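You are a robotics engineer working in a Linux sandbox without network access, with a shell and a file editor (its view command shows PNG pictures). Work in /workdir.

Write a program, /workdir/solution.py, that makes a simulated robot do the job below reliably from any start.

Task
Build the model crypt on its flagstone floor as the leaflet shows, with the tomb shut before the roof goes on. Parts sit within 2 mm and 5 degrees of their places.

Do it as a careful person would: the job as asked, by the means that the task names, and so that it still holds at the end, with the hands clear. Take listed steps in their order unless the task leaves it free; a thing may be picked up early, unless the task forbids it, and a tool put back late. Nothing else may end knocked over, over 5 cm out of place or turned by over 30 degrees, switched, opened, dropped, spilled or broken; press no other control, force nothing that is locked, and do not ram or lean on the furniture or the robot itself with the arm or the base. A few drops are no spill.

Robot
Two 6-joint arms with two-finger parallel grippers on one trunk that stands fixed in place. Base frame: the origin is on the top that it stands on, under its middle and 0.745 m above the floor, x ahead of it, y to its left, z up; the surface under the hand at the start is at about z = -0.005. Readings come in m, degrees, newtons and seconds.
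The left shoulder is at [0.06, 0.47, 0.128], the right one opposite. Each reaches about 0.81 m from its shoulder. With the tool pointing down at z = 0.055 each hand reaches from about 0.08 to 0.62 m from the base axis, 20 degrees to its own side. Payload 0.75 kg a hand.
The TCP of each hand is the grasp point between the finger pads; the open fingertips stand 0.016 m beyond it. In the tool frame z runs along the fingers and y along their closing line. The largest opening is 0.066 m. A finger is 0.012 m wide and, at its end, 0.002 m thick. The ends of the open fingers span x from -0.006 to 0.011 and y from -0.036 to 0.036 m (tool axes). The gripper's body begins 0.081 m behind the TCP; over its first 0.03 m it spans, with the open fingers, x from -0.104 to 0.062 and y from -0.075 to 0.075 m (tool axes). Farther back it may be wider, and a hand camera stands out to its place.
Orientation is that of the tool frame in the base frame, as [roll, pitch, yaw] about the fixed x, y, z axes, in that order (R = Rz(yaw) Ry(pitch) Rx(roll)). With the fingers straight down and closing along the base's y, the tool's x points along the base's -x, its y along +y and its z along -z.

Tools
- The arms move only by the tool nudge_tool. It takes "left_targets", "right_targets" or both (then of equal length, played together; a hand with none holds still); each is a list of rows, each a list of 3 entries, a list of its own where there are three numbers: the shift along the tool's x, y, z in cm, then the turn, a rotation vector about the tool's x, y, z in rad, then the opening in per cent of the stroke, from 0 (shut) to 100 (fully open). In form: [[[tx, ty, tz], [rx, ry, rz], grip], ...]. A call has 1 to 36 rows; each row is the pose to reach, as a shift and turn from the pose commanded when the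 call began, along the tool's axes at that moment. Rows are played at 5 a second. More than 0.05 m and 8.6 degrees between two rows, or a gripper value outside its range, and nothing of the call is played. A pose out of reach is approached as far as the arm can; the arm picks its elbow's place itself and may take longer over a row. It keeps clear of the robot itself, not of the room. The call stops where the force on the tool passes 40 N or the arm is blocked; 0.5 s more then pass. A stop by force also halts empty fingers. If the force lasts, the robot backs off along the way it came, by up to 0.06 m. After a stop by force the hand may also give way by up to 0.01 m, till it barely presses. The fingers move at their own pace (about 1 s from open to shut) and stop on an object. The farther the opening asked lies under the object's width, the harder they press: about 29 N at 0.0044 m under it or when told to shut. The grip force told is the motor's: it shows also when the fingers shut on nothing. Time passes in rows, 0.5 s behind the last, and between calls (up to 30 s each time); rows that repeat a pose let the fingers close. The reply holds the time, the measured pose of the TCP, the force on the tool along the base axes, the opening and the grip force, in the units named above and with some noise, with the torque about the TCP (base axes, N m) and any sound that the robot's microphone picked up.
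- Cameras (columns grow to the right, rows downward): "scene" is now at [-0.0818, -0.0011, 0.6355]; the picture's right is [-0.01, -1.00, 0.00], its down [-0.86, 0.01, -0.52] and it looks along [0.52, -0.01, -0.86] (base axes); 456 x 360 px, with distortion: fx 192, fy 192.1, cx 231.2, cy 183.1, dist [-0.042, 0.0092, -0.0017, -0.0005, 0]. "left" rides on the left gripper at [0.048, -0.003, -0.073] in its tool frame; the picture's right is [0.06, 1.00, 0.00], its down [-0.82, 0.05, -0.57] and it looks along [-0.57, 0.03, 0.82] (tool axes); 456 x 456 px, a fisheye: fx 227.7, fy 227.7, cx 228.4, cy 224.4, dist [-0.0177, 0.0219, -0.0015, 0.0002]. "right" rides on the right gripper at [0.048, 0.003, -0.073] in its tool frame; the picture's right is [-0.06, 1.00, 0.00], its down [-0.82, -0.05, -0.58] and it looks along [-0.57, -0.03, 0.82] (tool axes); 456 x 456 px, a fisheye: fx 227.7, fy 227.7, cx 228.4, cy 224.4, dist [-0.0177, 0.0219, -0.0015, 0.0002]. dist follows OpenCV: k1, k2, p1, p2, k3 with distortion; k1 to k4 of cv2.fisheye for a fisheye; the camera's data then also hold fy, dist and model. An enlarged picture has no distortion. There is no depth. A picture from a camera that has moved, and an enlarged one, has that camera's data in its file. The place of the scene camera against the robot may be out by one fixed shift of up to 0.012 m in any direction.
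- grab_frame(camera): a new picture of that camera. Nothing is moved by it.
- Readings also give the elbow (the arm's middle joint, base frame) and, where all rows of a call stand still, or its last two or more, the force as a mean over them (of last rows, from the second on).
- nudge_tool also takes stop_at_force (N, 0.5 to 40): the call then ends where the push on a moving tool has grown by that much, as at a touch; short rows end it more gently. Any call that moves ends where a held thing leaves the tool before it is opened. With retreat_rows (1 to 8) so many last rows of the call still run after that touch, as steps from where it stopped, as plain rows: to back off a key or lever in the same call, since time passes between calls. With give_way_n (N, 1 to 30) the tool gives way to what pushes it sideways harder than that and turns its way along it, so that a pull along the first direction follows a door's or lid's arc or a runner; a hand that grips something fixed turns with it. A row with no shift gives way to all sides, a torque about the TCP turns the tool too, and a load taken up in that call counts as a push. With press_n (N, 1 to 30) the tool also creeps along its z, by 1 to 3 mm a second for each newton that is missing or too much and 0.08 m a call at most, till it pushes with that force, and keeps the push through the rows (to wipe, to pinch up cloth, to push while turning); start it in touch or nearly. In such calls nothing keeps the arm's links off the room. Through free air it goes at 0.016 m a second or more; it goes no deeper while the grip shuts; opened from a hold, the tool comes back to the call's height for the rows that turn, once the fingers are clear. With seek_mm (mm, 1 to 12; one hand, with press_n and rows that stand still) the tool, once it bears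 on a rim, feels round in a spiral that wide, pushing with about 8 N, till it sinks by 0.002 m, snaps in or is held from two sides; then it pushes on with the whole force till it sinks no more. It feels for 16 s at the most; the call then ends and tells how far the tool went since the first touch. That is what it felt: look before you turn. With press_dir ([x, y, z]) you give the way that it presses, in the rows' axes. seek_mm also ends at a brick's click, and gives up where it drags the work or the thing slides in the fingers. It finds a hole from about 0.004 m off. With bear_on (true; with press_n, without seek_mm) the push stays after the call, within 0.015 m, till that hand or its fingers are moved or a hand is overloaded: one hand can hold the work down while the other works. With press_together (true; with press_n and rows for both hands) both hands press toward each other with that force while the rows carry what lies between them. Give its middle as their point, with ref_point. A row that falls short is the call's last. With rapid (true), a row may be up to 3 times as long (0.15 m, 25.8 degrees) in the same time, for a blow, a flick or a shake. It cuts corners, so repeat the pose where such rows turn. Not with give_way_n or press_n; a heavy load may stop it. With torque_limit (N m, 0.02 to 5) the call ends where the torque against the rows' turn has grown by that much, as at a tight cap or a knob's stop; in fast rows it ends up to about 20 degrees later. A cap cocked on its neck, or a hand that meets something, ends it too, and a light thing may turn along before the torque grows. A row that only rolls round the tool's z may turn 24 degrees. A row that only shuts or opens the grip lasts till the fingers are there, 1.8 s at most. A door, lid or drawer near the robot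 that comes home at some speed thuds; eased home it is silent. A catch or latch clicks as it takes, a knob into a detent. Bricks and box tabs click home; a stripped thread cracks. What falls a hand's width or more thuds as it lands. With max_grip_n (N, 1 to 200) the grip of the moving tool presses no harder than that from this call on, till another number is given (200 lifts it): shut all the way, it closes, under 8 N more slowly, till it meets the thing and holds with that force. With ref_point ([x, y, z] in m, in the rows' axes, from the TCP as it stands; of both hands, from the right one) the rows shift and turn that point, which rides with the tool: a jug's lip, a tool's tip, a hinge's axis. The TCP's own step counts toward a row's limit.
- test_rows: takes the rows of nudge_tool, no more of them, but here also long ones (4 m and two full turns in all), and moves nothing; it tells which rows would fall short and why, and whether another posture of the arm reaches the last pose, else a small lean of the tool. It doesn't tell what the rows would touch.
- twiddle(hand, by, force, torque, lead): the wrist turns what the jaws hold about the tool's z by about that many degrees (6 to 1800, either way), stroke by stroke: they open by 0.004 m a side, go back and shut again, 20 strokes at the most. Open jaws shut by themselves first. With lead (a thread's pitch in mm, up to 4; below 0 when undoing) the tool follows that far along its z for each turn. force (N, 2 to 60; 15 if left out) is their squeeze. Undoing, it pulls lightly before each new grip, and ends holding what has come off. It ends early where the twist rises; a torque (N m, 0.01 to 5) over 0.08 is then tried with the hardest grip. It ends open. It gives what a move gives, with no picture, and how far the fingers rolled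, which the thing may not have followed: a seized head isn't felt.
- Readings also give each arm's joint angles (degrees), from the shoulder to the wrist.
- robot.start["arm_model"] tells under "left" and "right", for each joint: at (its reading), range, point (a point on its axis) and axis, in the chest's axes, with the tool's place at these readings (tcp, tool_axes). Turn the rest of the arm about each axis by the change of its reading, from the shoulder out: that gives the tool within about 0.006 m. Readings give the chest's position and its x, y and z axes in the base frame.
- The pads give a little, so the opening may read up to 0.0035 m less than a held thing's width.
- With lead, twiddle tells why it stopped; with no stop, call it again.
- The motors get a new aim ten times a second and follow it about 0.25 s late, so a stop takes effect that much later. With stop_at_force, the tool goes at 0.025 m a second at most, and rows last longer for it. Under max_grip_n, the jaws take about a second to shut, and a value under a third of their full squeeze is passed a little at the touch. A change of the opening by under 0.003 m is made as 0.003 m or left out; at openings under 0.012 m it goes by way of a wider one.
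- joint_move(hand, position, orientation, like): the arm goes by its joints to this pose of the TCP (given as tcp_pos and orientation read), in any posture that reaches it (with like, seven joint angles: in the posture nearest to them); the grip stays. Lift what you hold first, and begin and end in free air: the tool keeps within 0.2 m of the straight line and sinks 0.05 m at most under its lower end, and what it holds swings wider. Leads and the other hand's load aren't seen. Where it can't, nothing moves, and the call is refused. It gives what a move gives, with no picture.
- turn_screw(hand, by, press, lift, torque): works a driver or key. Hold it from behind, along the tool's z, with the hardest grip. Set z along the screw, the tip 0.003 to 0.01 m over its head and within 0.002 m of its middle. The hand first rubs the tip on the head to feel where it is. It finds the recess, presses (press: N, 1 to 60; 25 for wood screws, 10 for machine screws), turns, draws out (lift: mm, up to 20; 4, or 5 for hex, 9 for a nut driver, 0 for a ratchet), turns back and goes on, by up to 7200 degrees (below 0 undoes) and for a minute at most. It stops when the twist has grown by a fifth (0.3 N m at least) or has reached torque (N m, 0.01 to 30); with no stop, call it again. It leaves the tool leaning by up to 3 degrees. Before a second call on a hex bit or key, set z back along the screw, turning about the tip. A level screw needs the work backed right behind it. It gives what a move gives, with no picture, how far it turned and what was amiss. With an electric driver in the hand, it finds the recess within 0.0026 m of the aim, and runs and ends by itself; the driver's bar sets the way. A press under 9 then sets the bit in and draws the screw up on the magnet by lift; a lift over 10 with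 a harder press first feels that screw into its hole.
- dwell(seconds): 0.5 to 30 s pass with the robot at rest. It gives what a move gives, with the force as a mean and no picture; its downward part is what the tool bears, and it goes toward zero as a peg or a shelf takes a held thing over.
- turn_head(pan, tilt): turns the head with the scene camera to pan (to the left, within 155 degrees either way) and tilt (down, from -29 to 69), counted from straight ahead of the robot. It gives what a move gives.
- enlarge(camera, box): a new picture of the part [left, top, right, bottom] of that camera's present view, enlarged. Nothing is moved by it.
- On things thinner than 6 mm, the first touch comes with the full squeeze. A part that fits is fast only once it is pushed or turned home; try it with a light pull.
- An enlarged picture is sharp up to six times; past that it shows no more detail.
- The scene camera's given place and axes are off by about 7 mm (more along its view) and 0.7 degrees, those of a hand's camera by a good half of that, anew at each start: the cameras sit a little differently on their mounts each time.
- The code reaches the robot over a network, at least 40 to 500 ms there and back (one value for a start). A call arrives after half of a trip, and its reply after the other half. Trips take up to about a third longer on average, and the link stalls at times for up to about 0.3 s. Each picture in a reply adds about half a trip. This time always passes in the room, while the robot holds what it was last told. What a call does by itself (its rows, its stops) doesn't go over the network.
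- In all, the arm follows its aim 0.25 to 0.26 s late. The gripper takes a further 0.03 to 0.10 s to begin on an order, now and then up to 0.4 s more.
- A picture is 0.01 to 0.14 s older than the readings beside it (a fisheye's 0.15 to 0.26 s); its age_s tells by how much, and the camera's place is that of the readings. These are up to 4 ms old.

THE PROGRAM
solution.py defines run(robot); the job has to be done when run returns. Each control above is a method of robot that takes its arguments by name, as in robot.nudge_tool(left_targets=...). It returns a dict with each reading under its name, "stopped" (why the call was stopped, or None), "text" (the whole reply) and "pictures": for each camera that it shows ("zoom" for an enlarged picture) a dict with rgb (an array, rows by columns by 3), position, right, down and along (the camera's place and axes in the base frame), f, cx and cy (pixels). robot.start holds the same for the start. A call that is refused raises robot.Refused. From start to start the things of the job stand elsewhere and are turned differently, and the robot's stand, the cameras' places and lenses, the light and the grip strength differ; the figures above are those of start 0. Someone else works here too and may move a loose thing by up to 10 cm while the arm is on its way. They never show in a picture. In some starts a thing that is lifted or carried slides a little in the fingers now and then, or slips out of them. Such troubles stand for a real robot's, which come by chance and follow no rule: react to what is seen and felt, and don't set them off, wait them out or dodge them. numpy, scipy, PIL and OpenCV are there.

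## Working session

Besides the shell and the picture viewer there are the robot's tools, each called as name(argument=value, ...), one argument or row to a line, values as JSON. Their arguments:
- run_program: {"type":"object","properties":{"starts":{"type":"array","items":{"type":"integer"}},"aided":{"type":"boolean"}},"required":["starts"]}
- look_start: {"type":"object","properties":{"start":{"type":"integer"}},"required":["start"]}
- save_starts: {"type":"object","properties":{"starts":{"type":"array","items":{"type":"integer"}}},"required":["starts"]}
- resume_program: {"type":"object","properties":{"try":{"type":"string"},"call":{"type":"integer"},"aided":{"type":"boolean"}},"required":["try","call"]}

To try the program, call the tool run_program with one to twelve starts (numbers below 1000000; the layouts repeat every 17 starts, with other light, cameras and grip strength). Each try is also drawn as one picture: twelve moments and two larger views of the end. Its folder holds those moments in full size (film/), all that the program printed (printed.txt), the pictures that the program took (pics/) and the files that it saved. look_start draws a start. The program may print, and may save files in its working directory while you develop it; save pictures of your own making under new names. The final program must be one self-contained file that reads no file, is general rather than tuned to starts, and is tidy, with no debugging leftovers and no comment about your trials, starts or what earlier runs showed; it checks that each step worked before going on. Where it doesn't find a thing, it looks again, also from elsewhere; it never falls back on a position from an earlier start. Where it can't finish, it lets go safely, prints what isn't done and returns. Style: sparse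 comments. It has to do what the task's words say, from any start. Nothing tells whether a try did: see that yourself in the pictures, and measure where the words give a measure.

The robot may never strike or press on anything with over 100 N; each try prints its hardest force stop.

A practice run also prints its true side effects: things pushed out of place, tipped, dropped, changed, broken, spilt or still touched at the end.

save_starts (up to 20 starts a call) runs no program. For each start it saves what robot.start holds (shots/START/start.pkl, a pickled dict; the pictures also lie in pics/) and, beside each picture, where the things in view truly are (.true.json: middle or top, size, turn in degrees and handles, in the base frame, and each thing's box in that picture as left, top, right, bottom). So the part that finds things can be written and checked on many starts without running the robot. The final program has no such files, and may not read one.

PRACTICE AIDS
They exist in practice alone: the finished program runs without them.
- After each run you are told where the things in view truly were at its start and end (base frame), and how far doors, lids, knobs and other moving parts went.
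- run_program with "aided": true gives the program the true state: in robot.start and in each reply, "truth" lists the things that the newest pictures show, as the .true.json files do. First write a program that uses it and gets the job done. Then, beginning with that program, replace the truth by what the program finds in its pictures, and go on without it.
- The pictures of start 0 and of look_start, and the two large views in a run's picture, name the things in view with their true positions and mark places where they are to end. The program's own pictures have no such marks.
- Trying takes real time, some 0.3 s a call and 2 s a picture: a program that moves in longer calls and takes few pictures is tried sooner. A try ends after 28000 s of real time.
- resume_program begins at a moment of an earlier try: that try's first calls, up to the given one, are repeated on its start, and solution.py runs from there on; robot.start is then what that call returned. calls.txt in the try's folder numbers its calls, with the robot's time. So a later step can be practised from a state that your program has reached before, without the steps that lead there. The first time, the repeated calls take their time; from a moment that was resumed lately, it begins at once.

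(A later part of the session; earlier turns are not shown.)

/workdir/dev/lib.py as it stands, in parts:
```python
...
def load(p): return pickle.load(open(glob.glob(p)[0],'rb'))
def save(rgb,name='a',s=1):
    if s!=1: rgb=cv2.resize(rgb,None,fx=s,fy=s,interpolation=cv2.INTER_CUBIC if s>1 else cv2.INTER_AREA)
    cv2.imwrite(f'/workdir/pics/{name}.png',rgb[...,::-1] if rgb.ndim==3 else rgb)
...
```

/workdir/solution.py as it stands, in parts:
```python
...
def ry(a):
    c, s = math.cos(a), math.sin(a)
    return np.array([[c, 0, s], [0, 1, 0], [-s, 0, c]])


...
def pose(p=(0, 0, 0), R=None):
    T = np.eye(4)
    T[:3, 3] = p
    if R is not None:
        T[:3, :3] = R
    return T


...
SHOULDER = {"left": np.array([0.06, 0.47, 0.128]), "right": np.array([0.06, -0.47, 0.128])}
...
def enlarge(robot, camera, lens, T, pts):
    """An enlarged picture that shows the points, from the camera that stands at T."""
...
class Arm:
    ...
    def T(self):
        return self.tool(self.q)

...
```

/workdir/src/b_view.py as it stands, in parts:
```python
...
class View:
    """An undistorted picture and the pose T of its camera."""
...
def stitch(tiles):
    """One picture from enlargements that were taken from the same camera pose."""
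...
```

```bash
cd /workdir && cat src/e_fit.py src/g_arm.py
```

```text
# ---------------------------------------------------------------- fitting shapes to edges

def spread(shift, turn, axes=None):
    """Square root of a pose covariance, from deviations in mm and degrees along the given axes."""
    axes = np.eye(3) if axes is None else axes
    return np.kron(np.eye(2), axes) * np.r_[np.ones(3) * shift * MM, np.ones(3) * turn * DEG]


def carried(L, arm):
    """The spread L of a rigid motion, taken at a point that lies arm away."""
    return np.r_[L[:3] + np.cross(L[3:].T, arm).T, L[3:]]


def root(C):
    w, v = np.linalg.eigh(C)
    return v * np.sqrt(np.maximum(w, 0))


class Edges:
    """The edges that a picture shows across the visible marks of a shape at the pose T."""

    def __init__(self, view, shape, T, reach, cover=(), count=500):
        eye = view.T[:3, 3]
        pixel = norm(apply(T, shape.middle) - eye) / view.f
        m = shape.seen(apply(inv(T), eye), max(3 * pixel, shape.radius / 60))
        pts = apply(T, m[:, :3])
        uv = view.project(pts)
        along = view.project(pts + m[:, 3:6] @ T[:3, :3].T * pixel) - uv
        keep = view.holds(uv, 3) & ((pts - eye) @ view.T[:3, 2] > 0.02) & (norm(along) > 0.12)
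        for other, P, grow in cover:
            Q = inv(P)
            keep[keep] = ~other.hides(apply(Q, eye), apply(Q, pts[keep]), grow)
        keep = np.flatnonzero(keep)
        self.share = len(keep) / max(len(m), 1)
        if len(keep) > count:
            keep = keep[np.linspace(0, len(keep) - 1, count).astype(int)]
        self.n, self.reach = len(keep), reach
        self.marks, self.uv, pts, along = m[keep], uv[keep], pts[keep], along[keep]
        self.weight, along = np.minimum(norm(along), 1), unit(along)
        self.normal = np.c_[-along[:, 1], along[:, 0]]
        p = (pts - eye) @ view.T[:3, :3]
        g = np.c_[self.normal, -np.sum(self.normal * p[:, :2], 1) / p[:, 2]] * view.f / p[:, 2:] @ view.T[:3, :3].T
        self.J = np.c_[g, np.cross(pts - T[:3, 3], g)]
        dark = np.sign(np.sum(g * (self.marks[:, 12:15] @ T[:3, :3].T), 1))

        s = np.arange(-reach - 2, reach + 3)
        grid = self.uv[:, None, None] + s[:, None] * self.normal[:, None, None]
        rows = sample(view.soft, grid + np.array([-1.5, 0, 1.5])[:, None, None] * along[:, None, None])
        profile = rows.mean(1)
        slope = (profile[:, 2:] - profile[:, :-2]) / 2
        power = norm(slope)
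        lengthwise = norm(rows[:, 2, 2:-2] - rows[:, 0, 2:-2]) / 3
        a, b, c = power[:, :-2], power[:, 1:-1], power[:, 2:]
        peak = (b > a) & (b >= c) & (slope[:, 1:-1].sum(2) * dark[:, None] <= 0)
        faint = view.grain + profile[:, 2:-2].mean(2) / 80
        strength = peak * b ** 2 / (b ** 2 + faint ** 2 + 3 * lengthwise ** 2) * (0.7 + 0.3 * b / (b + 15))
        halo = cv2.dilate(np.ascontiguousarray(b), np.ones((1, 9))) if self.n else b
        strength *= np.minimum(1, 4 * b / (halo + 1e-6))
        where = s[2:-2] + (a - c) / np.minimum(2 * (a - 2 * b + c), -1e-6) * peak
        best = np.argsort(-strength, 1)[:, :3 + reach // 3]
        self.at, self.strength = np.take_along_axis(where, best, 1), np.take_along_axis(strength, best, 1)

    def support(self, d, blur):
        return self.strength * np.exp(-0.5 * ((self.at - (self.J @ d)[:, None]) / blur) ** 2)

    def scores(self, D, blur):
        s = np.arange(-2 * self.reach - 1, 2 * self.reach + 2, dtype=np.float32) / 2
        table = (self.strength[..., None] * np.exp(-0.5 * ((self.at[..., None] - s) / blur) ** 2)).max(1)
        table[:, [0, -1]] = 0
        column = np.clip(2 * (self.J @ D) + len(s) // 2 + 0.5, 0, len(s) - 1).astype(int)
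        return self.weight @ np.take_along_axis(table, column, 1)

    def equations(self, d, blur):
        w = self.support(d, blur)
        total = w.sum(1)
        aim = (w * self.at).sum(1) / (total + 1e-9)
        JW = self.J.T * self.weight * total / (total + 0.25)
        return JW @ self.J, JW @ aim


class Fit:
    """The pose near T, within the spread L, at which a shape's edges lie best on those of the pictures.

    sights lists pairs of a view and what covers it. score is the share of the visible edges that was found.
    """

    def __init__(self, shape, T, L, sights, search=True):
        self.T, self.score, self.n, self.share, self.L = T, 0.0, 0, 0.0, L
        x = np.zeros(L.shape[1])
        rng = np.random.default_rng(0)

        def gather(reach, count):
            found = [Edges(view, shape, moved(T, L @ x), reach, cover, count) for view, cover in sights]
            return [e for e in found if e.n >= 8]

        def settle(y, blurs):
            for blur in blurs:
                H, b = map(sum, zip(*[e.equations(L @ (y - x), blur) for e in found]))
                H, b = L.T @ H @ L / (2 * blur) ** 2, L.T @ b / (2 * blur) ** 2
                y = np.linalg.solve(H + np.eye(len(x)), b + H @ x)
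            return y, H + np.eye(len(x))

        def merit(y):
            return sum(e.weight @ e.support(L @ (y - x), 1.0).max(1) for e in found) / total - 0.004 * y @ y

        found = gather(4, 300)
        width = np.eye(len(x))
        for _ in range(2 * search):
            if not found:
                return
            doubt = max(np.percentile(norm(e.J @ L @ width), 85) for e in found)
            if doubt < 1.2:
                break
            found = gather(int(min(3 * doubt + 3, 60)), 300)
            total = sum(e.weight.sum() for e in found)
            Y = x[:, None] + 1.2 * width @ rng.normal(size=(len(x), 1200))
            Y[:, 0] = x
            metric = sum((e.J @ L).T @ (e.J @ L) for e in found) / sum(e.n for e in found)
            for blur in np.geomspace(np.clip(doubt / 3, 1.5, 5), 1.2, 4):
                value = sum(e.scores(L @ (Y - x[:, None]), blur) for e in found) / total - 0.004 * np.sum(Y * Y, 0)
                Y = Y[:, np.argsort(-value)[:300]]
                Z, elite = Y.T @ root(metric), []
                free = np.ones(len(Z), bool)
                while free.any() and len(elite) < 20:
                    elite.append(np.argmax(free))
                    free &= norm(Z - Z[elite[-1]]) > 0.8 * blur
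                top = Y[:, elite]
                jitter = root(np.linalg.inv(4 * np.eye(len(x)) + metric * 3 / blur ** 2))
                Y = np.c_[top, np.repeat(top, 30, 1) + jitter @ rng.normal(size=(len(x), 30 * len(elite)))]
            x = max((settle(y, (2, 1.5, 1.2, 1))[0] for y in top.T[:8]), key=merit)
            width = root(np.linalg.inv(np.eye(len(x)) + metric * 40 / doubt ** 2))
        for blurs in ((2, 1.5, 1.2, 1), (1, 0.8, 0.7, 0.7)):
            found = gather(5, 700)
            if not found:
                return
            y, H = settle(x, blurs)
            total = sum(e.weight.sum() for e in found)
            score, x = merit(y) + 0.004 * y @ y, y
        self.T, self.score, self.strain = moved(T, L @ x), score, math.sqrt(x @ x)
        self.n, self.share = sum(e.n for e in found), max(e.share for e in found)
        self.L = L @ root(np.linalg.inv(H))


# ---------------------------------------------------------------- arms

STROKE = 0.066


class Trouble(Exception):
    """A step did not work out."""


def enlarge(robot, camera, lens, T, pts):
    """An enlarged picture that shows the points, from the camera that stands at T."""
    p = apply(inv(T), pts)
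    radius = np.maximum(norm(p[:, :2]), 1e-9)
    angle = np.arctan2(radius, p[:, 2])
    r = angle if lens["model"] == "fisheye" else np.tan(np.minimum(angle, 1.1))
    r = r * (1 + lens["dist"][0] * r ** 2 + lens["dist"][1] * r ** 4)
    uv = p[:, :2] * (lens["f"] * r / radius)[:, None] + (lens["cx"], lens["cy"])
    size = np.array(lens["rgb"].shape[1::-1])
    span = size * np.clip((np.ptp(uv, axis=0) / size).max(), 1 / 6, 0.5)
    low = np.clip((uv.min(0) + uv.max(0) - span) / 2, 0, size - span)
    box = [int(round(n)) for n in np.r_[low, low + span]]
    return View(robot.enlarge(camera=camera, box=box)["pictures"]["zoom"])


class Arm:
    """One arm, with its calibration (base shift, joint offsets, camera mount) and its joints' friction."""

    PRIOR = np.r_[[10 * MM] * 3, np.array([0.15, 0.15, 0.6, 1.2, 1.2, 1.2, 2.5, 2, 2.2]) * DEG,
                  [3.5 * MM] * 3, [0.3 * DEG] * 3, np.array([0.6, 0.6, 0.3, 0.3]) * DEG]

    def __init__(self, robot, side):
        self.robot, self.side = robot, side
        self.lens = robot.start["pictures"][side]
        self.fix, self.doubt, self.sightings = np.zeros(len(self.PRIOR)), np.diag(self.PRIOR), []
        self.learnt = np.zeros((2, 6))
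        self.aim, self.opening, self.squeeze = None, STROKE, None
        self.read(robot.start)
        self.mount = inv(fk(side, self.q)) @ View(self.lens).T

    def read(self, reply):
        R = Rotation.from_euler("xyz", reply[self.side + "_orientation"], degrees=True).as_matrix()
        sign = -1 if self.side == "left" else 1
        q = np.delete(reply[self.side + "_joint angles"], 2) * DEG * (sign, 1, 1, sign, 1, sign)
        weight = np.array([1e4] * 3 + [600] * 3)
        J = jacobian(self.side, q) * weight[:, None]
        miss = delta(fk(self.side, q), pose(reply[self.side + "_tcp_pos"], R)) * weight
        self.q = q + np.linalg.solve(J.T @ J + np.eye(6) * 600 ** 2, J.T @ miss)
        self.width, self.reply = reply[self.side + "_gripper_width"], reply

    # calibration

    def levers(self, q):
        """Measures of the weight that the shoulder, elbow, forearm and wrist bear."""
        elbow, wrist, T = chain(self.side, q)
        out = rz(q[0])[:, 0]
        near, far = (elbow - SHOULDER[self.side]) @ out, (wrist + 0.07 * T[:3, 2] - SHOULDER[self.side]) @ out
        return np.r_[far + 0.8 * near, far - near, np.cross(T[:3, 2], EZ) @ jacobian(self.side, q)[3:, 3:5]]

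    def offsets(self, q):
        return self.fix[6:12] + np.r_[0, self.fix[18:] * self.levers(q), 0]

    @property
    def base(self):
        return moved(np.eye(4), self.fix[:6])

    @property
    def eye(self):
        return moved(self.mount, self.fix[12:18])

    @property
    def T(self):
        return self.tool(self.q)

    def tool(self, q):
        return self.base @ fk(self.side, q + self.offsets(q))

    def joints(self, T):
        """The readings at which the tool truly stands at T."""
        q = ik(self.side, inv(self.base) @ T)
        return None if q is None else q - self.offsets(q - self.fix[6:12])

    def influence(self, q, point):
        """How each calibration value moves a point that rides with the camera."""
        T = self.tool(q)
        J = carried(jacobian(self.side, q + self.offsets(q)), point - T[:3, 3])
        mount = carried(np.kron(np.eye(2), T[:3, :3]), point - apply(T, self.eye[:3, 3]))
        return np.c_[carried(np.eye(6), point), J, mount, J[:, 1:5] * self.levers(q)]

    def uncertainty(self, point):
        return np.c_[1.5 * self.influence(self.q, point) @ self.doubt, spread(0.5, 0.2)]

    def learn(self, view, seen, known, L):
        """Calibrates on a thing that stands at known and was seen at seen, with the spread L."""
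        L = np.c_[L, spread(0.25, 0.08)]
        self.sightings.append((view.q, inv(view.T) @ seen, known, np.linalg.inv(root(L @ L.T))))
        for step in range(4):
            H, b = np.diag(self.PRIOR ** -2), -self.fix / self.PRIOR ** 2
            for q, relative, known, W in self.sightings[:8] + self.sightings[8:][-40:]:
                guess = self.tool(q) @ self.eye @ relative
                J, miss = W @ self.influence(q, guess[:3, 3]), W @ delta(guess, known)
                trust = 1 / (1 + miss @ miss / 25) if step or len(self.sightings) > 6 else 1
                H, b = H + trust * J.T @ J, b + trust * J.T @ miss
            self.fix = self.fix + np.linalg.solve(H, b)
        self.doubt = root(np.linalg.inv(H))

    def look(self, pts):
        view = enlarge(self.robot, self.side, self.lens, self.T @ self.eye, pts)
        miss = delta(fk(self.side, self.q), view.T @ inv(self.mount))
        self.q = view.q = self.q + np.linalg.lstsq(jacobian(self.side, self.q), miss, rcond=0.01)[0]
        view.T = self.T @ self.eye
        return view

    # motion

    def band(self, q):
        """How far each joint stands from its aim while it turns up (first row) or down (second row)."""
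        shoulder, elbow = self.levers(q)[:2]
        return self.learnt + DEG * np.array([[-0.25, 0.1 + 0.6 * shoulder, 0.45 * elbow, -0.2, -0.04, -0.3],
                                             [0.25, 0.3 + 2.5 * shoulder, 0.2 + 2.7 * elbow, 0.2, 0.22, 0.3]])

    def send(self, aims, openings):
        if self.aim is None:
            self.anchor()
        for i in range(0, len(aims), 36):
            steps = [inv(fk(self.side, self.aim)) @ fk(self.side, a) for a in aims[i:i + 36]]
            rows = [[(S[:3, 3] * 100).tolist(), rotvec(S[:3, :3]).tolist(), float(np.clip(100 * w / STROKE, 0, 100))]
                    for S, w in zip(steps, openings[i:])]
            extra = {"max_grip_n": self.squeeze} if self.squeeze else {}
            self.read(self.robot.nudge_tool(**{self.side + "_targets": rows}, **extra))
            self.aim, self.opening = aims[i + len(rows) - 1], openings[i + len(rows) - 1]
            if self.reply["stopped"]:
                self.aim = None
                raise Trouble("the arm stopped: " + str(self.reply["stopped"]))

    def anchor(self):
        """Rows count from the commanded pose; this sets it to a known one at which the arm stays put."""
        aim = self.q - self.band(self.q).mean(0)
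        T = fk(self.side, aim)
        angles = Rotation.from_matrix(T[:3, :3]).as_euler("xyz", degrees=True)
        self.read(self.robot.joint_move(hand=self.side, position=T[:3, 3].tolist(), orientation=angles.tolist(),
                                        like=list(self.reply[self.side + "_joint angles"])))
        self.aim = aim

    def follow(self, path, pace=0.03, opening=None, rest=1, push=1.0):
        """Moves through the joint readings in path, by about pace per row, allowing for friction and sag."""
        start = self.q
        knots = np.array([start] + list(path))
        steps = [jacobian(self.side, (a + b) / 2) @ (b - a) for a, b in zip(knots, knots[1:])]
        cost = np.r_[0, np.cumsum([max(norm(d[:3]) / pace, norm(d[3:]) / (6.5 * DEG), 1e-6) for d in steps])]
        cost += np.r_[0, np.cumsum(np.abs(np.diff(knots, axis=0)).max(1))] / (60 * DEG)
        at = np.linspace(0, cost[-1], math.ceil(cost[-1]) + 1)
        if len(at) > 3:
            at = np.r_[0, at[1] * 0.35, at[1:-1], at[-1] - at[1] * 0.3, at[-1]]
        qs = np.array([np.interp(at, cost, column) for column in knots.T]).T
        way, aims = np.zeros(6), []
        for a, b in zip(qs, qs[1:]):
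            way = np.clip(way + (b - a) / (0.05 * DEG), -1, 1)
            low, high = self.band(b)
            aims.append(b - (low + high) / 2 + push * way * (high - low) / 2)
        aims = self.within_limits(aims) + aims[-1:] * rest
        self.send(aims, [self.opening if opening is None else opening] * len(aims))
        return way * (np.abs(qs[-1] - qs[max(len(qs) - 4, 0)]) > 0.5 * DEG)

    def within_limits(self, aims):
        if self.aim is None:
            self.anchor()
        out = [self.aim]
        for aim in aims:
            d = delta(fk(self.side, out[-1]), fk(self.side, aim))
            out += list(np.linspace(out[-1], aim, 2 + int(max(norm(d[:3]) / 0.046, norm(d[3:]) / (8 * DEG))))[1:])
        return out[1:]

    def travel(self, path, **how):
        """A move through free air, from which the friction of the joints is learnt."""
        way = self.follow(path, **how)
        miss = np.clip(self.q - self.aim - self.band(self.q), -0.4 * DEG, 0.4 * DEG)
        self.learnt += 0.12 * miss * [way > 0.9, way < -0.9]

    def line(self, A, B):
        d = delta(A, B)
        path = [self.joints(moved(A, d * t)) for t in np.linspace(0, 1, 2 + int(norm(d[:3]) / 0.01))[1:]]
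        if any(q is None for q in path):
            raise Trouble("out of reach")
        return path

    def grip(self, opening, rows=4):
        if self.aim is None:
            self.anchor()
        self.send([self.aim] * rows, [opening] * rows)
```

```bash
cd /workdir && cat dev/lib.py dev/mont.py dev/exp4.py dev/m1.py dev/m2.py dev/m3.py
```

```text
import glob,pickle,sys,time
for _f in sorted(glob.glob('/workdir/src/*.py')): exec(compile(open(_f).read(),_f,'exec'))
np.set_printoptions(linewidth=200,suppress=True,precision=2)
from mont import mont
def load(p): return pickle.load(open(glob.glob(p)[0],'rb'))
def save(rgb,name='a',s=1):
    if s!=1: rgb=cv2.resize(rgb,None,fx=s,fy=s,interpolation=cv2.INTER_CUBIC if s>1 else cv2.INTER_AREA)
    cv2.imwrite(f'/workdir/pics/{name}.png',rgb[...,::-1] if rgb.ndim==3 else rgb)
def draw(view,items,s=2,cover=(),img=None,crop=None,gain=1):
    im=cv2.resize(np.clip(view.rgb*float(gain),0,255).astype(np.uint8),None,fx=s,fy=s,interpolation=cv2.INTER_CUBIC) if img is None else img
    allp=[]
    for k,(sh,T) in enumerate(items):
        eye=view.T[:3,3]
        m=sh.seen(apply(inv(T),eye),2.5*norm(T[:3,3]-eye)/view.f); pts=apply(T,m[:,:3])
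        for o,P,g in cover: pts=pts[~o.hides(apply(inv(P),eye),apply(inv(P),pts),g)]
        uv=(view.project(pts)+.5)*s-.5; allp.append(uv)
        for u,v in uv.round().astype(int):
            if 0<=u<im.shape[1] and 0<=v<im.shape[0]: im[v,u]=[(255,0,0),(0,255,0),(255,0,255),(255,255,0)][k%4]
    if crop:
        p=np.concatenate(allp); c=((p.min(0)+p.max(0))/2-crop/2).astype(int); c=np.clip(c,0,np.maximum(np.array(im.shape[1::-1])-crop,0))
        im=im[c[1]:c[1]+crop,c[0]:c[0]+crop]
    return np.ascontiguousarray(im)
def show(ims,cols,name='a',s=1): mont([np.ascontiguousarray(i[...,::-1]) for i in ims],cols,f'/workdir/pics/{name}.png',s)
def rd(r,h): return pose(r[h+'_tcp_pos'],Rotation.from_euler('xyz',r[h+'_orientation'],degrees=True).as_matrix())
def bundle(build,par,free,obs,iters=(3,2,1.5,1,1,.8),prior=1.5):
    """obs: list of [T,L,sights]; estimates par[free]."""
    import copy
    p0=dict(par)
    for blur in iters:
        sh=build(**par); alts=[build(**dict(par,**{k:par[k]+0.01})) for k in free]
        E0=np.array(sh.edges); H=np.eye(len(free))/prior**2; b=np.array([p0[k]-par[k] for k in free])/prior**2; back=[]
        for o in obs:
            T,L,sights=o; A=0; B=0
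            for v,cover in sights:
                e=Edges(v,sh,T,int(3*blur+2),cover,3000)
                if e.n<8: continue
                P=e.marks[:,:3]; d=E0[:,3:6]-E0[:,:3]; t=np.clip(np.einsum('nek,ek->ne',P[:,None]-E0[:,:3],d)/np.sum(d*d,1),0,1)
                i=norm(E0[:,:3]+t[...,None]*d-P[:,None]).argmin(1); t=t[np.arange(e.n),i][:,None]
                Jp=np.array([np.sum((((np.array(a.edges)-E0)[i,:3]*(1-t)+(np.array(a.edges)-E0)[i,3:6]*t)@T[:3,:3].T)*e.J[:,:3],1)/0.01 for a in alts]).T
                e.J=np.c_[e.J@L,Jp]; h,g=e.equations(np.zeros(e.J.shape[1]),blur); A=A+h/(2*blur)**2; B=B+g/(2*blur)**2
            n=L.shape[1]; K=np.linalg.inv(A[:n,:n]+np.eye(n))
            H+=A[n:,n:]-A[n:,:n]@K@A[:n,n:]; b+=B[n:]-A[n:,:n]@K@B[:n]; back.append((K,A[:n,n:],B[:n]))
        dp=np.linalg.solve(H,b)
        for k,d in zip(free,dp): par[k]+=d
        for o,(K,C,B) in zip(obs,back): o[0]=moved(o[0],o[1]@K@(B-C@dp))
    sd=np.sqrt(np.diag(np.linalg.inv(H)))
    print(' '.join('%s=%.2f(%.2f)'%(k,par[k],s) for k,s in zip(free,sd)))
    return build(**par)
def mkview(d):
    v=View(dict(rgb=d['rgb'],f=d['f'],cx=d['c'][0],cy=d['c'][1],position=d['T'][:3,3],right=d['T'][:3,0],down=d['T'][:3,1],along=d['T'][:3,2])); v.q=d.get('q'); return v
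U=np.r_[[MM]*3,[DEG]*3]
import sys,glob,cv2,numpy as np
def mont(ims,cols,out,s=1):
    h=max(i.shape[0] for i in ims); w=max(i.shape[1] for i in ims)
    ims=[cv2.copyMakeBorder(i,0,h-i.shape[0],0,w-i.shape[1],cv2.BORDER_CONSTANT) for i in ims]
    while len(ims)%cols: ims.append(ims[0]*0)
    m=np.vstack([np.hstack(ims[r:r+cols]) for r in range(0,len(ims),cols)])
    if s!=1: m=cv2.resize(m,None,fx=s,fy=s,interpolation=cv2.INTER_CUBIC if s>1 else cv2.INTER_AREA)
    cv2.imwrite(out,m)
if __name__=='__main__':
    ims=[]
    for f in sys.argv[3:]:
        i=cv2.imread(f); cv2.putText(i,f.split('/')[-1][:-4],(2,12),0,0.45,(0,255,0),1); ims.append(i)
    mont(ims,int(sys.argv[1]),'/workdir/pics/a.png',float(sys.argv[2]))
import pickle,time
np.set_printoptions(linewidth=220,suppress=True,precision=2)
U=np.r_[[MM]*3,[DEG]*3]
def run(robot):
    F=floor(g=1.2); tr=robot.start['truth']
    P={}
    for t in tr: P.setdefault(t['name'].split()[0 if 'wall' in t['name'] else 1],[]).append(pose(t['centre'],rz(t['yaw']*DEG)))
    FT=P['floor'][0]@pose([0,.005,.008]); out={'P':P,'FT':FT}; V=[]
    def keep(tag,v,a=None): v.soft=None; V.append((tag,v,a and a.T,a and a.width))
    lens=robot.start['pictures']['scene']; ST=View(lens).T
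    ball=lambda p,r: p+r*np.r_[np.eye(3),-np.eye(3)]
    def go(a,T,safe=0.15):
        q=a.joints(T); 
        if q is None: print('no ik'); return
        up=lambda T: a.joints(shifted(T,[0,0,max(0,safe-T[2,3])]))
        a.travel([x for x in (up(a.T),up(T),q) if x is not None],rest=2); return True
    def see(a,tag,p,d,yaw,tilt,r,roll=0):
        R=rz(yaw*DEG)@ry((180-tilt)*DEG)@rz(roll*DEG)
        T=pose(p-R@(np.array([0.048,0,-0.073])+unit(np.array([-0.3,0,0.95]))*d),R)
        if go(a,T):
            v=a.look(ball(p,r)); print(tag,delta(T,a.T)/U); return v
    A={}
    for h in ('left','right'):
        a=A[h]=Arm(robot,h); home=a.q.copy(); az=-62 if h=='left' else 55
        for k,(dy,ti,ro) in enumerate(((0,20,0),(-15,30,70),(10,35,150),(15,30,-70),(0,40,-10))):
            v=see(a,'cal',apply(FT,[0,0.03 if h=='left' else 0,0]),0.24,az+dy,ti-(15 if h=='right' else 0),0.13,ro)
            if not v: continue
            L=a.uncertainty(FT[:3,3]); L=root(L@L.T); rng=np.random.default_rng(0)
            f=max((Fit(F,moved(FT,.7*L@rng.normal(size=6)*(i>0)),L*.5,[(v,())]) for i in range(25 if k<2 else 8)),key=lambda f:f.score)
            f=Fit(F,f.T,spread(5,2),[(v,())],False); print(f.score,delta(FT,f.T)/U)
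            if f.score>.45: a.learn(v,f.T,FT,f.L)
        print(a.fix/a.PRIOR)
        def S(tag,p,*x):
            v=see(a,tag,np.array(p),*x)
            if v: keep(tag,v,a)
        if h=='left':
            for n,r in (('tomb',.035),('lid',.035)):
                for y,t,d in ((-30,0,.17),(-45,45,.19),(-80,40,.19)): S(n,P[n][0][:3,3],d,y,t,r)
            S('well',P['well'][0][:3,3],.18,-30,35,.025)
            for y,t,ro in ((-5,35,0),(-80,25,0),(-40,-10,0)): S('barred',P['barred'][0][:3,3],.19,y,t,.048,ro)
            S('wallback',P['barred'][0][:3,3],.2,-20,-20,.06,150)
            for y,t,ro in ((-80,-15,0),(-60,35,0),(-110,30,0)): S('lying',P['pillar'][0][:3,3],.17,y,t,.04,ro)
            S('stand',P['pillar'][1][:3,3],.16,-60,55,.04)
        else:
            for y,t,ro in ((50,-15,0),(50,35,0),(90,30,0)): S('floor',apply(FT,[-.06,-.03,0]),.15,y,t,.04,ro)
            S('floor',apply(FT,[.04,-.035,0]),.15,60,30,.05)
            for y,t,ro in ((30,-15,0),(30,35,0),(70,30,0)): S('roof',[.425,-.3,.02],.2,y,t,.07,ro)
            for y,t,ro in ((10,-15,0),(20,40,0),(50,30,0)): S('batt',[.43,-.405,.015],.19,y,t,.04,ro)
            for y,t,ro in ((30,-15,0),(60,30,0)): S('braz',[.285,-.355,.015],.2,y,t,.025,ro)
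            S('doorback',P['door'][0][:3,3],.2,20,-15,.06,-150)
        s=1 if h=='left' else -1
        for R in (rz(-s*90*DEG)@ry(110*DEG)@rz(s*45*DEG),rz(-s*90*DEG)@ry(110*DEG)@rz(-s*45*DEG)):
            go(a,pose([.22,-s*.05,.3],R),.3); keep('grip',enlarge(robot,'scene',lens,ST,ball(apply(a.T,[0,0,-.09]),.14)),a)
        a.travel([home]); out[h]=(a.fix,a.mount,a.learnt,a.sightings,a.doubt)
    out['V']=V
    pickle.dump(dict(out,V=[(t,v.__dict__,T,w) for t,v,T,w in V]),open('o.pkl','wb'))
    print(' '*2000)
from lib import *
def floor(W=220,D=140,H=16,px=19.73,py=19.57,g=0.8,so=11,sx=80,sy=40,wr=16.5,wx=40,tw=27,td=47,tx=-40,s0=22,s1=58,sh=-8,sd=80,tz=0):
    s=Shape().box((-W/2,W/2),(-D/2,D/2),(-H,0)).box((s0,s1),(-sd,-D/2),(-H,sh))
    holes=[(x*sx,y*sy,so,so) for x in (-1,0,1) for y in (-1,1)]+[(tx,0,tw,td)]
    for x,y,w,d in holes: s.patch(oblong(w,d,0,(x,y)),inside=1)
    s.patch(circle(wr,0,(wx,0),32),inside=1)
    for i in range(-5,6):
        for j in range(-3,4): s.patch(oblong(px-g,py-g,tz,(i*px,j*py)),inside=-1)
    s.edges=[e for e in s.edges if not(abs(abs(e[0]+e[3])/2-.04)<.0112 and abs(e[1]+e[4])/2<(.021 if e[0]<0 else .0108))]
    return s.done()
if __name__=='__main__':
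  F=floor(); obs=[]; ims=[]
  for k in (30,31,21,27,20):
    o=load(f'../runs/008_start{k}/o.pkl'); t=o['truth'][0]
    T=pose(t['centre'],rz(t['yaw']*DEG))@pose([0,.005,.008])
    v=View(stitch(o['tiles'])); t0=time.time()
    L=spread(8,1)
    f=max((Fit(F,shifted(T,[a,b,0]),spread(5,1),[(v,())]) for a in (-.015,0,.015) for b in (-.015,0,.015)),key=lambda f:f.score)
    print(k,'scene',f.score,delta(T,f.T)/np.r_[[MM]*3,[DEG]*3],norm(f.L)/np.r_[[MM]*3,[DEG]*3],v.grain,time.time()-t0); obs.append([f.T,L,[(v,())]])
    res=[]
    for h,r,p,C in o['hand']:
        v=View(p); L=carried(spread(6,3),T[:3,3]-v.T[:3,3]); rng=np.random.default_rng(1)
        f=max((Fit(F,moved(T,L@rng.normal(size=6)*(i>0)),L*.6,[(v,())]) for i in range(8)),key=lambda f:f.score)
        f=Fit(F,f.T,L,[(v,())],False)
        Ct=T@inv(f.T)@v.T
        print(h,'%.2f'%f.score,delta(v.T,Ct)/np.r_[[MM]*3,[DEG]*3],(ik(h,rd(r,h))/DEG).round())  if k==30 else print('%.2f'%f.score,end=' ')
        res.append((h,r,v.T,f.T,f.score,C,f.L))
        if f.score>.45: obs.append([f.T,L,[(v,())]])
    pickle.dump((T,res),open(f'cal{k}.pkl','wb'))
  import inspect
  par={k:v.default for k,v in inspect.signature(floor).parameters.items()}
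  F=bundle(floor,par,[k for k in par if k!='sx'],obs[::2],(1.5,1,.8))
  show([draw(o[2][0][0],[(F,o[0])]) for o in obs[1:3]],2)
from lib import *
import inspect
from m1 import floor
o=load('../runs/009_start15/o.pkl'); V=[mkview(v[1]) for v in o['V']]; P=o['P']
def tomb(w=26,d=46,h=20,iw=18,idd=38,c=1.2,iz=3):
    s=Shape().loft(oblong(w,d,c),oblong(w,d,h)); s.patch(oblong(iw,idd,h),inside=1); return s.done()
def lid(w=28,d=48,z0=5,z1=15,a=6,b=13,z2=17):
    s=Shape().loft(oblong(w,d,z0),oblong(w,d,z1)); s.patch([(a,0,z2),(0,b,z2),(-a,0,z2),(0,-b,z2)],inside=1); return s.done()
def well(r=16,z0=1.2,z1=21,ri=12,h=22):
    s=Shape().loft(circle(r,z0),circle(r,z1),smooth=True); s.patch(circle(ri,h),inside=1); return s.done()
def pillar(a=10,g=3,c=6,h=56,f=5,fz=-5,r=4,pz=60,r2=3,top=63,c1=14,c2=28,c3=42):
    s=Shape()
    for x in (-1,1):
        for y in (-1,1): s.box((x*g,x*a),(y*g,y*a),(0,h))
    s.box((-c,c),(-c,c),(0,h),lines=False)
    for k in range(4):
        R=rz(k*math.pi/2)
        for z in (0,h): s.edge(R@(c,-g,z),R@(c,g,z),R@EX,EZ if z else -EZ)
        for y in (-g,g): s.edge(R@(c,y,0),R@(c,y,h),R@EX)
        for z in (c1,c2,c3):
            for y in (-1,1):
                for e in (-1,1): s.edge(R@(a,y*g,z+e*.3),R@(a,y*a,z+e*.3),R@EX,dark=(0,0,-e))
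    s.loft(oblong(2*f,2*f,fz),oblong(2*f,2*f,0),skip=(1,))
    s.loft(circle(r,h),circle(r,pz),circle(r2,top),smooth=True)
    return s.done()
def wall(L=33.5,t=2.5,B=29.5,T=5,h=54,ht=54,j=14.75,ow=16,o0=9,o1=45):
    s=Shape().box((-B,B),(-T,T),(0,h),skip=(0,))
    for x in (-1,1):
        s.box((x*B,x*L),(-t,t),(0,ht),skip=(0,)); s.patch(upright((-ow,ow),(o0,o1),x*T),x*EY)
    for x in (-j,0,j):
        for e in (-1,1): s.edge((x+e*.4,-T,h),(x+e*.4,T,h),dark=(-e,0,0))
    return s.done()
def roof(W=52,h=8,hr=4.6,sl=25.5,sw=5.5,sy=40,p=20,g=1,k=10,kz=24,kt=28,hx=40):
    s=Shape().box((-W,W),(-W,W),(8-h,8)).loft(oblong(2*k,2*k,8),oblong(2*k,2*k,kz),oblong(2,2,kt))
    for y in (-1,1):
        s.patch(oblong(2*sl,2*sw,8,(0,y*sy)),inside=1)
        for x in (-1,1): s.patch(circle(hr,8,(x*hx,y*hx),16),inside=1)
    for i in range(-2,3):
        for j in range(-2,3): s.patch(oblong(p-g,p-g,8,(i*p,j*p)),inside=-1)
    return s.done()
def batt(L=24,T=5,h=14,H=22,m=5,m2=14,z0=1):
    s=Shape().box((-L,L),(-T,T),(z0,h))
    for x in ((-L,-m2),(-m,m),(m2,L)): s.box(x,(-T,T),(h,H))
    return s.done()
def braz(r=8,h=14,R=9,H=20):
    return Shape().loft(circle(r,0),circle(r,h),smooth=True,skip=(1,)).loft(circle(R,h),circle(R,H),smooth=True).done()
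ims=[]
def do(b,ids,T,fixed,/,yaws=(0,),wide=2,shown=(1,),**kw):
    par={k:v.default for k,v in inspect.signature(b).parameters.items()}; par.update(kw); S=[(V[i],()) for i in ids]; sh=b(**par)
    f=max((Fit(sh,T@pose([dx,dy,0],rz(y*DEG)),spread([2,2,1],[.2,.2,3]),S) for y in yaws for dx in np.arange(-wide+2,wide,5)*MM for dy in np.arange(-wide+2,wide,5)*MM),key=lambda f:f.score)
    print(b.__name__,'%.2f'%f.score,f.T[:3,3]/MM,yaw_of(f.T)/DEG)
    obs=[[f.T,spread(1,.2),S]]
    bundle(b,par,[k for k in par if k not in fixed],obs,(6,5,4,3,3,2,2,2))
    obs=[[obs[0][0],spread(.15,.05),[s]] for s in S]
    sh=bundle(b,par,[k for k in par if k not in fixed],obs,(2,1.5,1))
    for i in shown: ims.append(draw(V[ids[i]],[(sh,obs[i][0])],1,gain=1.3))
if __name__=='__main__':
  do(tomb,(0,1,2),P['tomb'][0]@pose([0,0,-.01]),('h','iz'))
  do(lid,(3,4,5),P['lid'][0]@pose([0,0,-.0095]),('z1',))
  do(well,(6,),P['well'][0]@pose([0,0,-.011]),('h','r'),shown=(0,))
  T=P['pillar'][0]; T=pose(T[:3,3])
  best=max((Fit(pillar(),T@pose(R=rz((146+90*k)*DEG)@ry(math.pi/2))@pose([0,0,-.028]),spread(1.5,[.2,.2,1]),[(V[i],()) for i in (11,12,13)]) for k in range(4)),key=lambda f:f.score); print(best.T[:3,2])
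  do(pillar,(11,12,13),best.T,(),shown=(1,2))
  do(pillar,(14,),P['pillar'][1]@pose([0,0,-.028]),('a',),shown=(0,))
  do(wall,(7,8,9,10),P['barred'][0]@pose([0,0,-.027]),('h',),shown=(0,1))
  do(roof,(21,22,23),pose([.425,-.3,.006]),('hx',),(88,),12)
  do(batt,(24,25,26),pose([.43,-.405,.006]),('H',),range(-60,-20,8),12,shown=(0,2))
  do(braz,(27,28),pose([.285,-.355,.006]),(),wide=12)
  do(floor,(17,18,19,20),o['FT'],('sx','px','py'),shown=(),px=19.636,py=19.43)
  show(ims,4)
from m2 import *
def braz(r=10,h=14,R=11,H=20,fr=5,fR=6,fz=27,ft=33,ph=0):
    s=Shape().loft(circle(r,0),circle(r,h),smooth=True,skip=(1,)).loft(circle(R,h),circle(R,H),smooth=True)
    return s.loft(circle(fr,H,n=6),circle(fR,fz,n=6),circle(.3,ft,n=6)).done()
do(batt,(24,25,26),pose([.422,-.4147,.006]),('H',),(-53,),shown=(2,),L=28,T=6,h=16,H=24,m=5.4,m2=17)
do(braz,(27,28),pose([.284,-.368,.006]),('ph',),range(0,60,8),wide=7)
d=load('../runs/008_start30/o.pkl'); t=d['truth'][0]; T=pose(t['centre'],rz(t['yaw']*DEG))@pose([0,.005,.008])
v=View(stitch(d['tiles'])); F=floor(g=1.2,px=19.636,py=19.43,tz=.3,so=11.1,wr=16.75,tw=27.7,td=47.6,sh=-6.5)
f=max((Fit(F,shifted(T,[a,b,0]),spread(5,1),[(v,())]) for a in (-.015,0,.015) for b in (-.015,0,.015)),key=lambda f:f.score); print(f.score)
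v.T=T@inv(f.T)@v.T; z=T[2,3]-.016
for n,pts,h in (('mat',[(386,113),(1540,111),(1705,535),(261,534)],0),('prack',[(471,352),(722,352),(709,500),(439,501),(507,384),(592,384),(579,464),(667,464)],14),('prackfoot',[(443,509)],0),('wrack',[(591,131),(727,131),(712,303),(561,302),(1229,283),(1433,487),(1265,487)],14),('wfoot',[(567,311),(1263,495)],0),('leaf',[(903,98),(1473,98)],-9),('plate',[(260,552),(120,1020),(1507,547)],-4),('mast',[(879,741),(773,860),(989,860)],0),('cloth',[(461,80),(884,85)],-5),('cable',[(345,230),(250,520),(1595,235),(1715,522)],-7)):
    print(n,(v.on_level(pts,z+h*MM)[:,:2]/MM).round().tolist())
W=[t for t in d['truth'] if 'wall' in t['name']]
for t in (W[0],W[2],W[4],W[5]):
    Tw=Fit(wall(),pose(t['centre'],rz(t['yaw']*DEG))@pose([0,0,-.027]),spread([2,2,.5],[.1,.1,1]),[(v,())]).T
    X,Z=np.meshgrid(np.arange(-228,228)/6,np.arange(360,-20,-1)/6)
    im=sample(v.rgb,v.project(apply(Tw,np.stack([X,X*0-5,Z],-1)*MM))); im=np.clip(im*1.8,0,255).astype(np.uint8); im[::60,::6]=255; im[::6,48::60]=255; ims.append(im)
for i in (15,16):
    w=V[i]; G=o['V'][i][2]; im=np.clip(w.rgb*1.5,0,255).astype(np.uint8)
    for a in range(-120,81,20):
        for b in range(-200,21,20):
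            u=w.project(apply(G,np.array([a,0,b] if i==16 else [0,a,b])*MM)).round().astype(int); cv2.circle(im,tuple(u),1,(255,0,0) if a==0 or b%100==0 else (0,255,0),-1)
    ims.append(im)
show(ims,4)
```

```bash
cd /workdir/dev && rm -f ../pics/a.png && cat > t1.py <<'EOF'
from lib import *
d=load('../runs/008_start30/o.pkl')
v=View(stitch(d['tiles']))
save(v.rgb)
for t in d['truth']: print(t)
EOF
python3 t1.py; ls ../runs/003_start15/pics ../runs/003_start15
```

```text
{'name': 'crypt floor', 'centre': [0.316, -0.089, 0.013], 'size': [0.22, 0.15, 0.016], 'yaw': -6.0, 'tilt': 0, 'foot_top_z': [0.005, 0.021]}
{'name': 'crypt pillar', 'centre': [0.213, 0.229, 0.047], 'size': [0.02, 0.02, 0.07], 'yaw': -90.0, 'tilt': 0, 'foot_top_z': [0.012, 0.082]}
{'name': 'crypt pillar', 'centre': [0.121, -0.028, 0.006], 'size': [0.02, 0.02, 0.07], 'yaw': -162.0, 'tilt': 90, 'foot_top_z': [-0.004, 0.016]}
{'name': 'crypt pillar', 'centre': [0.193, 0.085, 0.04], 'size': [0.02, 0.02, 0.07], 'yaw': -106.0, 'tilt': 0, 'foot_top_z': [0.005, 0.075]}
{'name': 'crypt pillar', 'centre': [0.157, 0.128, 0.031], 'size': [0.02, 0.02, 0.07], 'yaw': 132.0, 'tilt': 0, 'foot_top_z': [-0.004, 0.066]}
{'name': 'crypt pillar', 'centre': [0.168, 0.177, 0.018], 'size': [0.02, 0.02, 0.07], 'yaw': 0.0, 'tilt': 60, 'foot_top_z': [-0.008, 0.045]}
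{'name': 'crypt pillar', 'centre': [0.267, 0.125, 0.047], 'size': [0.02, 0.02, 0.07], 'yaw': -90.0, 'tilt': 0, 'foot_top_z': [0.012, 0.082]}
{'name': 'plain wall', 'centre': [0.45, 0.156, 0.038], 'size': [0.067, 0.01, 0.054], 'yaw': -90.0, 'tilt': 0, 'foot_top_z': [0.011, 0.065]}
{'name': 'window wall', 'centre': [0.318, -0.273, 0.038], 'size': [0.067, 0.01, 0.054], 'yaw': -90.0, 'tilt': 0, 'foot_top_z': [0.011, 0.065]}
{'name': 'window wall', 'centre': [0.4, 0.157, 0.038], 'size': [0.067, 0.01, 0.054], 'yaw': -90.0, 'tilt': 0, 'foot_top_z': [0.011, 0.065]}
{'name': 'plain wall', 'centre': [0.268, -0.273, 0.038], 'size': [0.067, 0.01, 0.054], 'yaw': -90.0, 'tilt': 0, 'foot_top_z': [0.011, 0.065]}
{'name': 'barred wall', 'centre': [0.35, 0.157, 0.038], 'size': [0.067, 0.01, 0.054], 'yaw': -90.0, 'tilt': 0, 'foot_top_z': [0.011, 0.065]}
{'name': 'door wall', 'centre': [0.218, -0.273, 0.038], 'size': [0.067, 0.01, 0.054], 'yaw': -90.0, 'tilt': 0, 'foot_top_z': [0.011, 0.065]}
{'name': 'stone tomb', 'centre': [0.305, 0.302, 0.015], 'size': [0.026, 0.046, 0.02], 'yaw': -128.0, 'tilt': 0, 'foot_top_z': [0.005, 0.025]}
{'name': 'tomb lid', 'centre': [0.474, 0.337, 0.014], 'size': [0.028, 0.048, 0.019], 'yaw': -44.0, 'tilt': 0, 'foot_top_z': [0.005, 0.024]}
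{'name': 'stone well', 'centre': [0.117, 0.231, 0.007], 'size': [0.032, 0.032, 0.022], 'yaw': -96.0, 'tilt': 0, 'foot_top_z': [-0.004, 0.018]}
../runs/003_start15:
calls.txt
film
film.png
o.pkl
pics
printed.txt
solution.py

../runs/003_start15/pics:
000_left.json
000_left.png
000_right.json
000_right.png
000_scene.json
000_scene.png
002_scene.json
002_scene.png
003_zoom.json
003_zoom.png
004_zoom.json
004_zoom.png
005_zoom.json
005_zoom.png
006_zoom.json
006_zoom.png
007_zoom.json
007_zoom.png
```

View /workdir/pics/a.png

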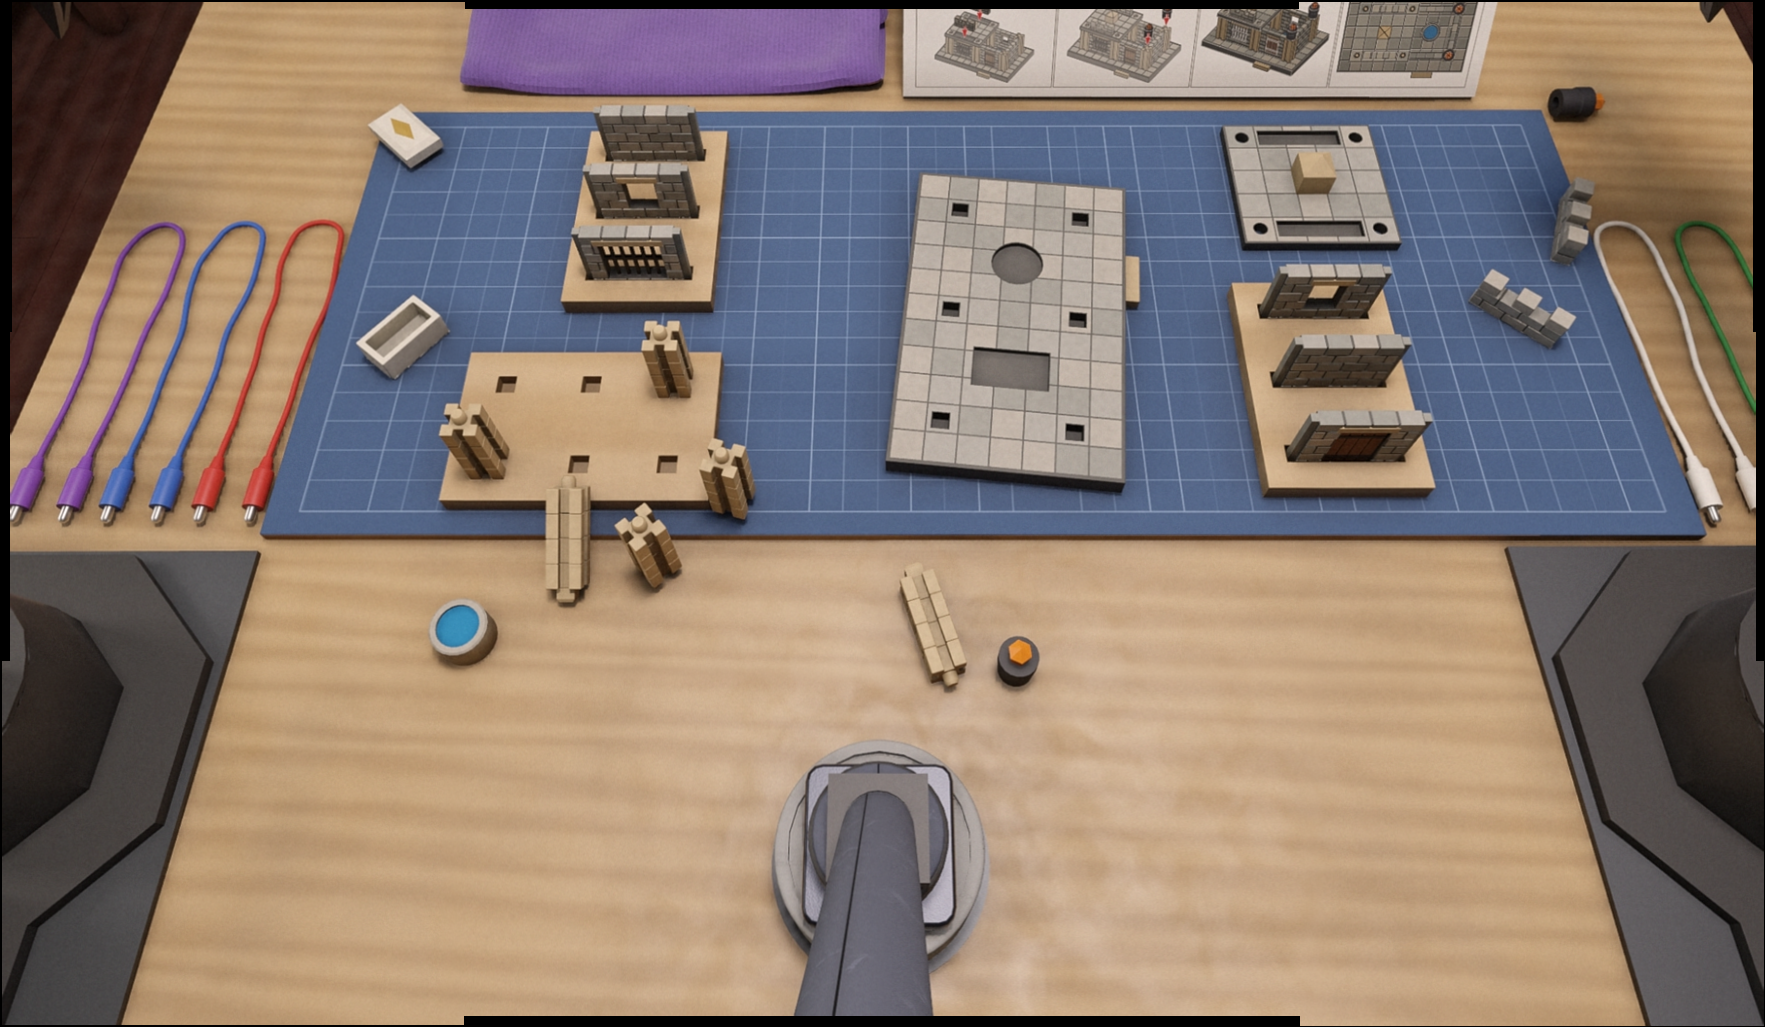

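```bash
cd /workdir && cat dev/exp3.py && cat runs/003_start15/solution.py && cat runs/003_start15/pics/003_zoom.json
```

```text
import pickle,time
def run(robot):
    out={'truth':robot.start['truth'],'tiles':[],'hand':[],'fing':[]}
    def jm(h,T): return robot.joint_move(hand=h,position=T[:3,3].tolist(),orientation=Rotation.from_matrix(T[:3,:3]).as_euler('xyz',degrees=True).tolist())
    home={h:pose([0.39,SHOULDER[h][1],0.22],ry(math.pi)) for h in SHOULDER}
    for h in home: jm(h,home[h])
    robot.turn_head(pan=0,tilt=58); robot.dwell(seconds=0.5)
    s=robot.grab_frame(camera='scene')['pictures']['scene']; out['scene']=s
    for v in (-58,-2,54):
        for u in (-148,-75,-2,71):
            b=[int(s['cx']+u),int(s['cy']+v)]
            out['tiles'].append(robot.enlarge(camera='scene',box=b+[b[0]+76,b[1]+60])['pictures']['zoom'])
    F=np.array([t for t in out['truth'] if t['name']=='crypt floor'][0]['centre'])
    rng=np.random.default_rng(int(F[0]*1e4))
    for h in home:
        az=math.atan2(*(F-SHOULDER[h])[1::-1])
        n=0
        while n<7:
            R=rz(az+rng.uniform(-.3,.3))@ry((180-rng.uniform(0,30))*DEG)@rx(rng.uniform(-.3,.3))@rz(rng.uniform(-2.5,2.5) if n else 0)
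            p=F-R@(np.array([0.048,0,-0.073])+unit(np.array([-0.25,0,0.95]))*rng.uniform(.22,.27))
            T=pose(p,R); q=ik(h,T)
            if q is None or q[2]<40*DEG or q[4]<25*DEG or p[2]<0.14 or p[0]>0.42: continue
            r=jm(h,T); r=robot.dwell(seconds=0.5); n+=1
            out['hand'].append((h,r,robot.enlarge(camera=h,box=[110,30,346,266])['pictures']['zoom'],T))
            if n==1:
                for g in (100,60,30,0):
                    r=robot.nudge_tool(**{h+'_targets':[[[0,0,0],[0,0,0],g]]*4})
                    out['fing'].append((h,r,robot.enlarge(camera=h,box=[128,130,328,330])['pictures']['zoom']))
                robot.nudge_tool(**{h+'_targets':[[[0,0,0],[0,0,0],100]]})
        jm(h,home[h])
    pickle.dump(out,open('o.pkl','wb'))
import numpy as np, pickle
def run(robot):
    r=robot.turn_head(pan=-8,tilt=45)
    print(r['text'])
    p=robot.grab_frame(camera='scene')
    print(p['text'])
    out=[p['pictures']['scene']]
    c=out[0]
    def px(P):
        d=np.array(P)-c['position']
        return np.array([c['cx']+c['f']*d@c['right']/(d@c['along']),c['cy']+c['f']*d@c['down']/(d@c['along'])])
    def zoom(u,v,w,h):
        r=robot.enlarge(camera='scene',box=[int(u-w/2),int(v-h/2),int(u+w/2),int(v+h/2)])
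        print(r['text'], {k:(v if k!='rgb' else v.shape) for k,v in r['pictures']['zoom'].items()})
        print(r.get('truth'))
        out.append(r['pictures']['zoom'])
    u,v=px([0.6,-0.2,0.13])
    zoom(u,v,152,120)
    for du in (-25,25):
        for dv in (-20,20):
            zoom(u+du,v+dv,76,60)
    pickle.dump(out,open('o.pkl','wb'))
{"position": [-0.0653, -0.0133, 0.6568], "right": [-0.1387, -0.9903, 0.0], "down": [-0.7001, 0.098, -0.7073], "along": [0.7004, -0.0981, -0.7069], "f": 622.0, "cx": 161.7, "cy": 263.9, "age_s": 0.02}
```

```bash
cd /workdir && cat > dev/exp5.py <<'EOF'
import pickle,time
def run(robot):
    out={'truth':robot.start['truth'],'tiles':[],'leaf':[],'fing':{},'start':robot.start}
    def jm(h,T): return robot.joint_move(hand=h,position=T[:3,3].tolist(),orientation=Rotation.from_matrix(T[:3,:3]).as_euler('xyz',degrees=True).tolist())
    home={h:pose([0.39,SHOULDER[h][1],0.22],ry(math.pi)) for h in SHOULDER}
    for h in home: jm(h,home[h])
    robot.turn_head(pan=0,tilt=58); robot.dwell(seconds=0.5)
    r=robot.grab_frame(camera='scene'); s=r['pictures']['scene']; out['scene']=s; out['truth']=r['truth']
    for v in (-58,-2,54):
        for u in (-148,-75,-2,71):
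            b=[int(s['cx']+u),int(s['cy']+v)]
            out['tiles'].append(robot.enlarge(camera='scene',box=b+[b[0]+76,b[1]+60])['pictures']['zoom'])
    for u in (-30,43):
        b=[int(s['cx']+u),int(s['cy']-114)]
        out['leaf'].append(robot.enlarge(camera='scene',box=b+[b[0]+76,b[1]+60])['pictures']['zoom'])
    out['wide']=robot.enlarge(camera='scene',box=[int(s['cx']-50),int(s['cy']-170),int(s['cx']+140),int(s['cy']-20)])['pictures']['zoom']
    for h in home: out['fing'][h]=robot.enlarge(camera=h,box=[128,130,328,330])['pictures']['zoom']
    pickle.dump(out,open('o.pkl','wb'))
    print(' '*2000)
EOF
cat src/*.py dev/exp5.py > solution.py
```

```text
(no output)
```

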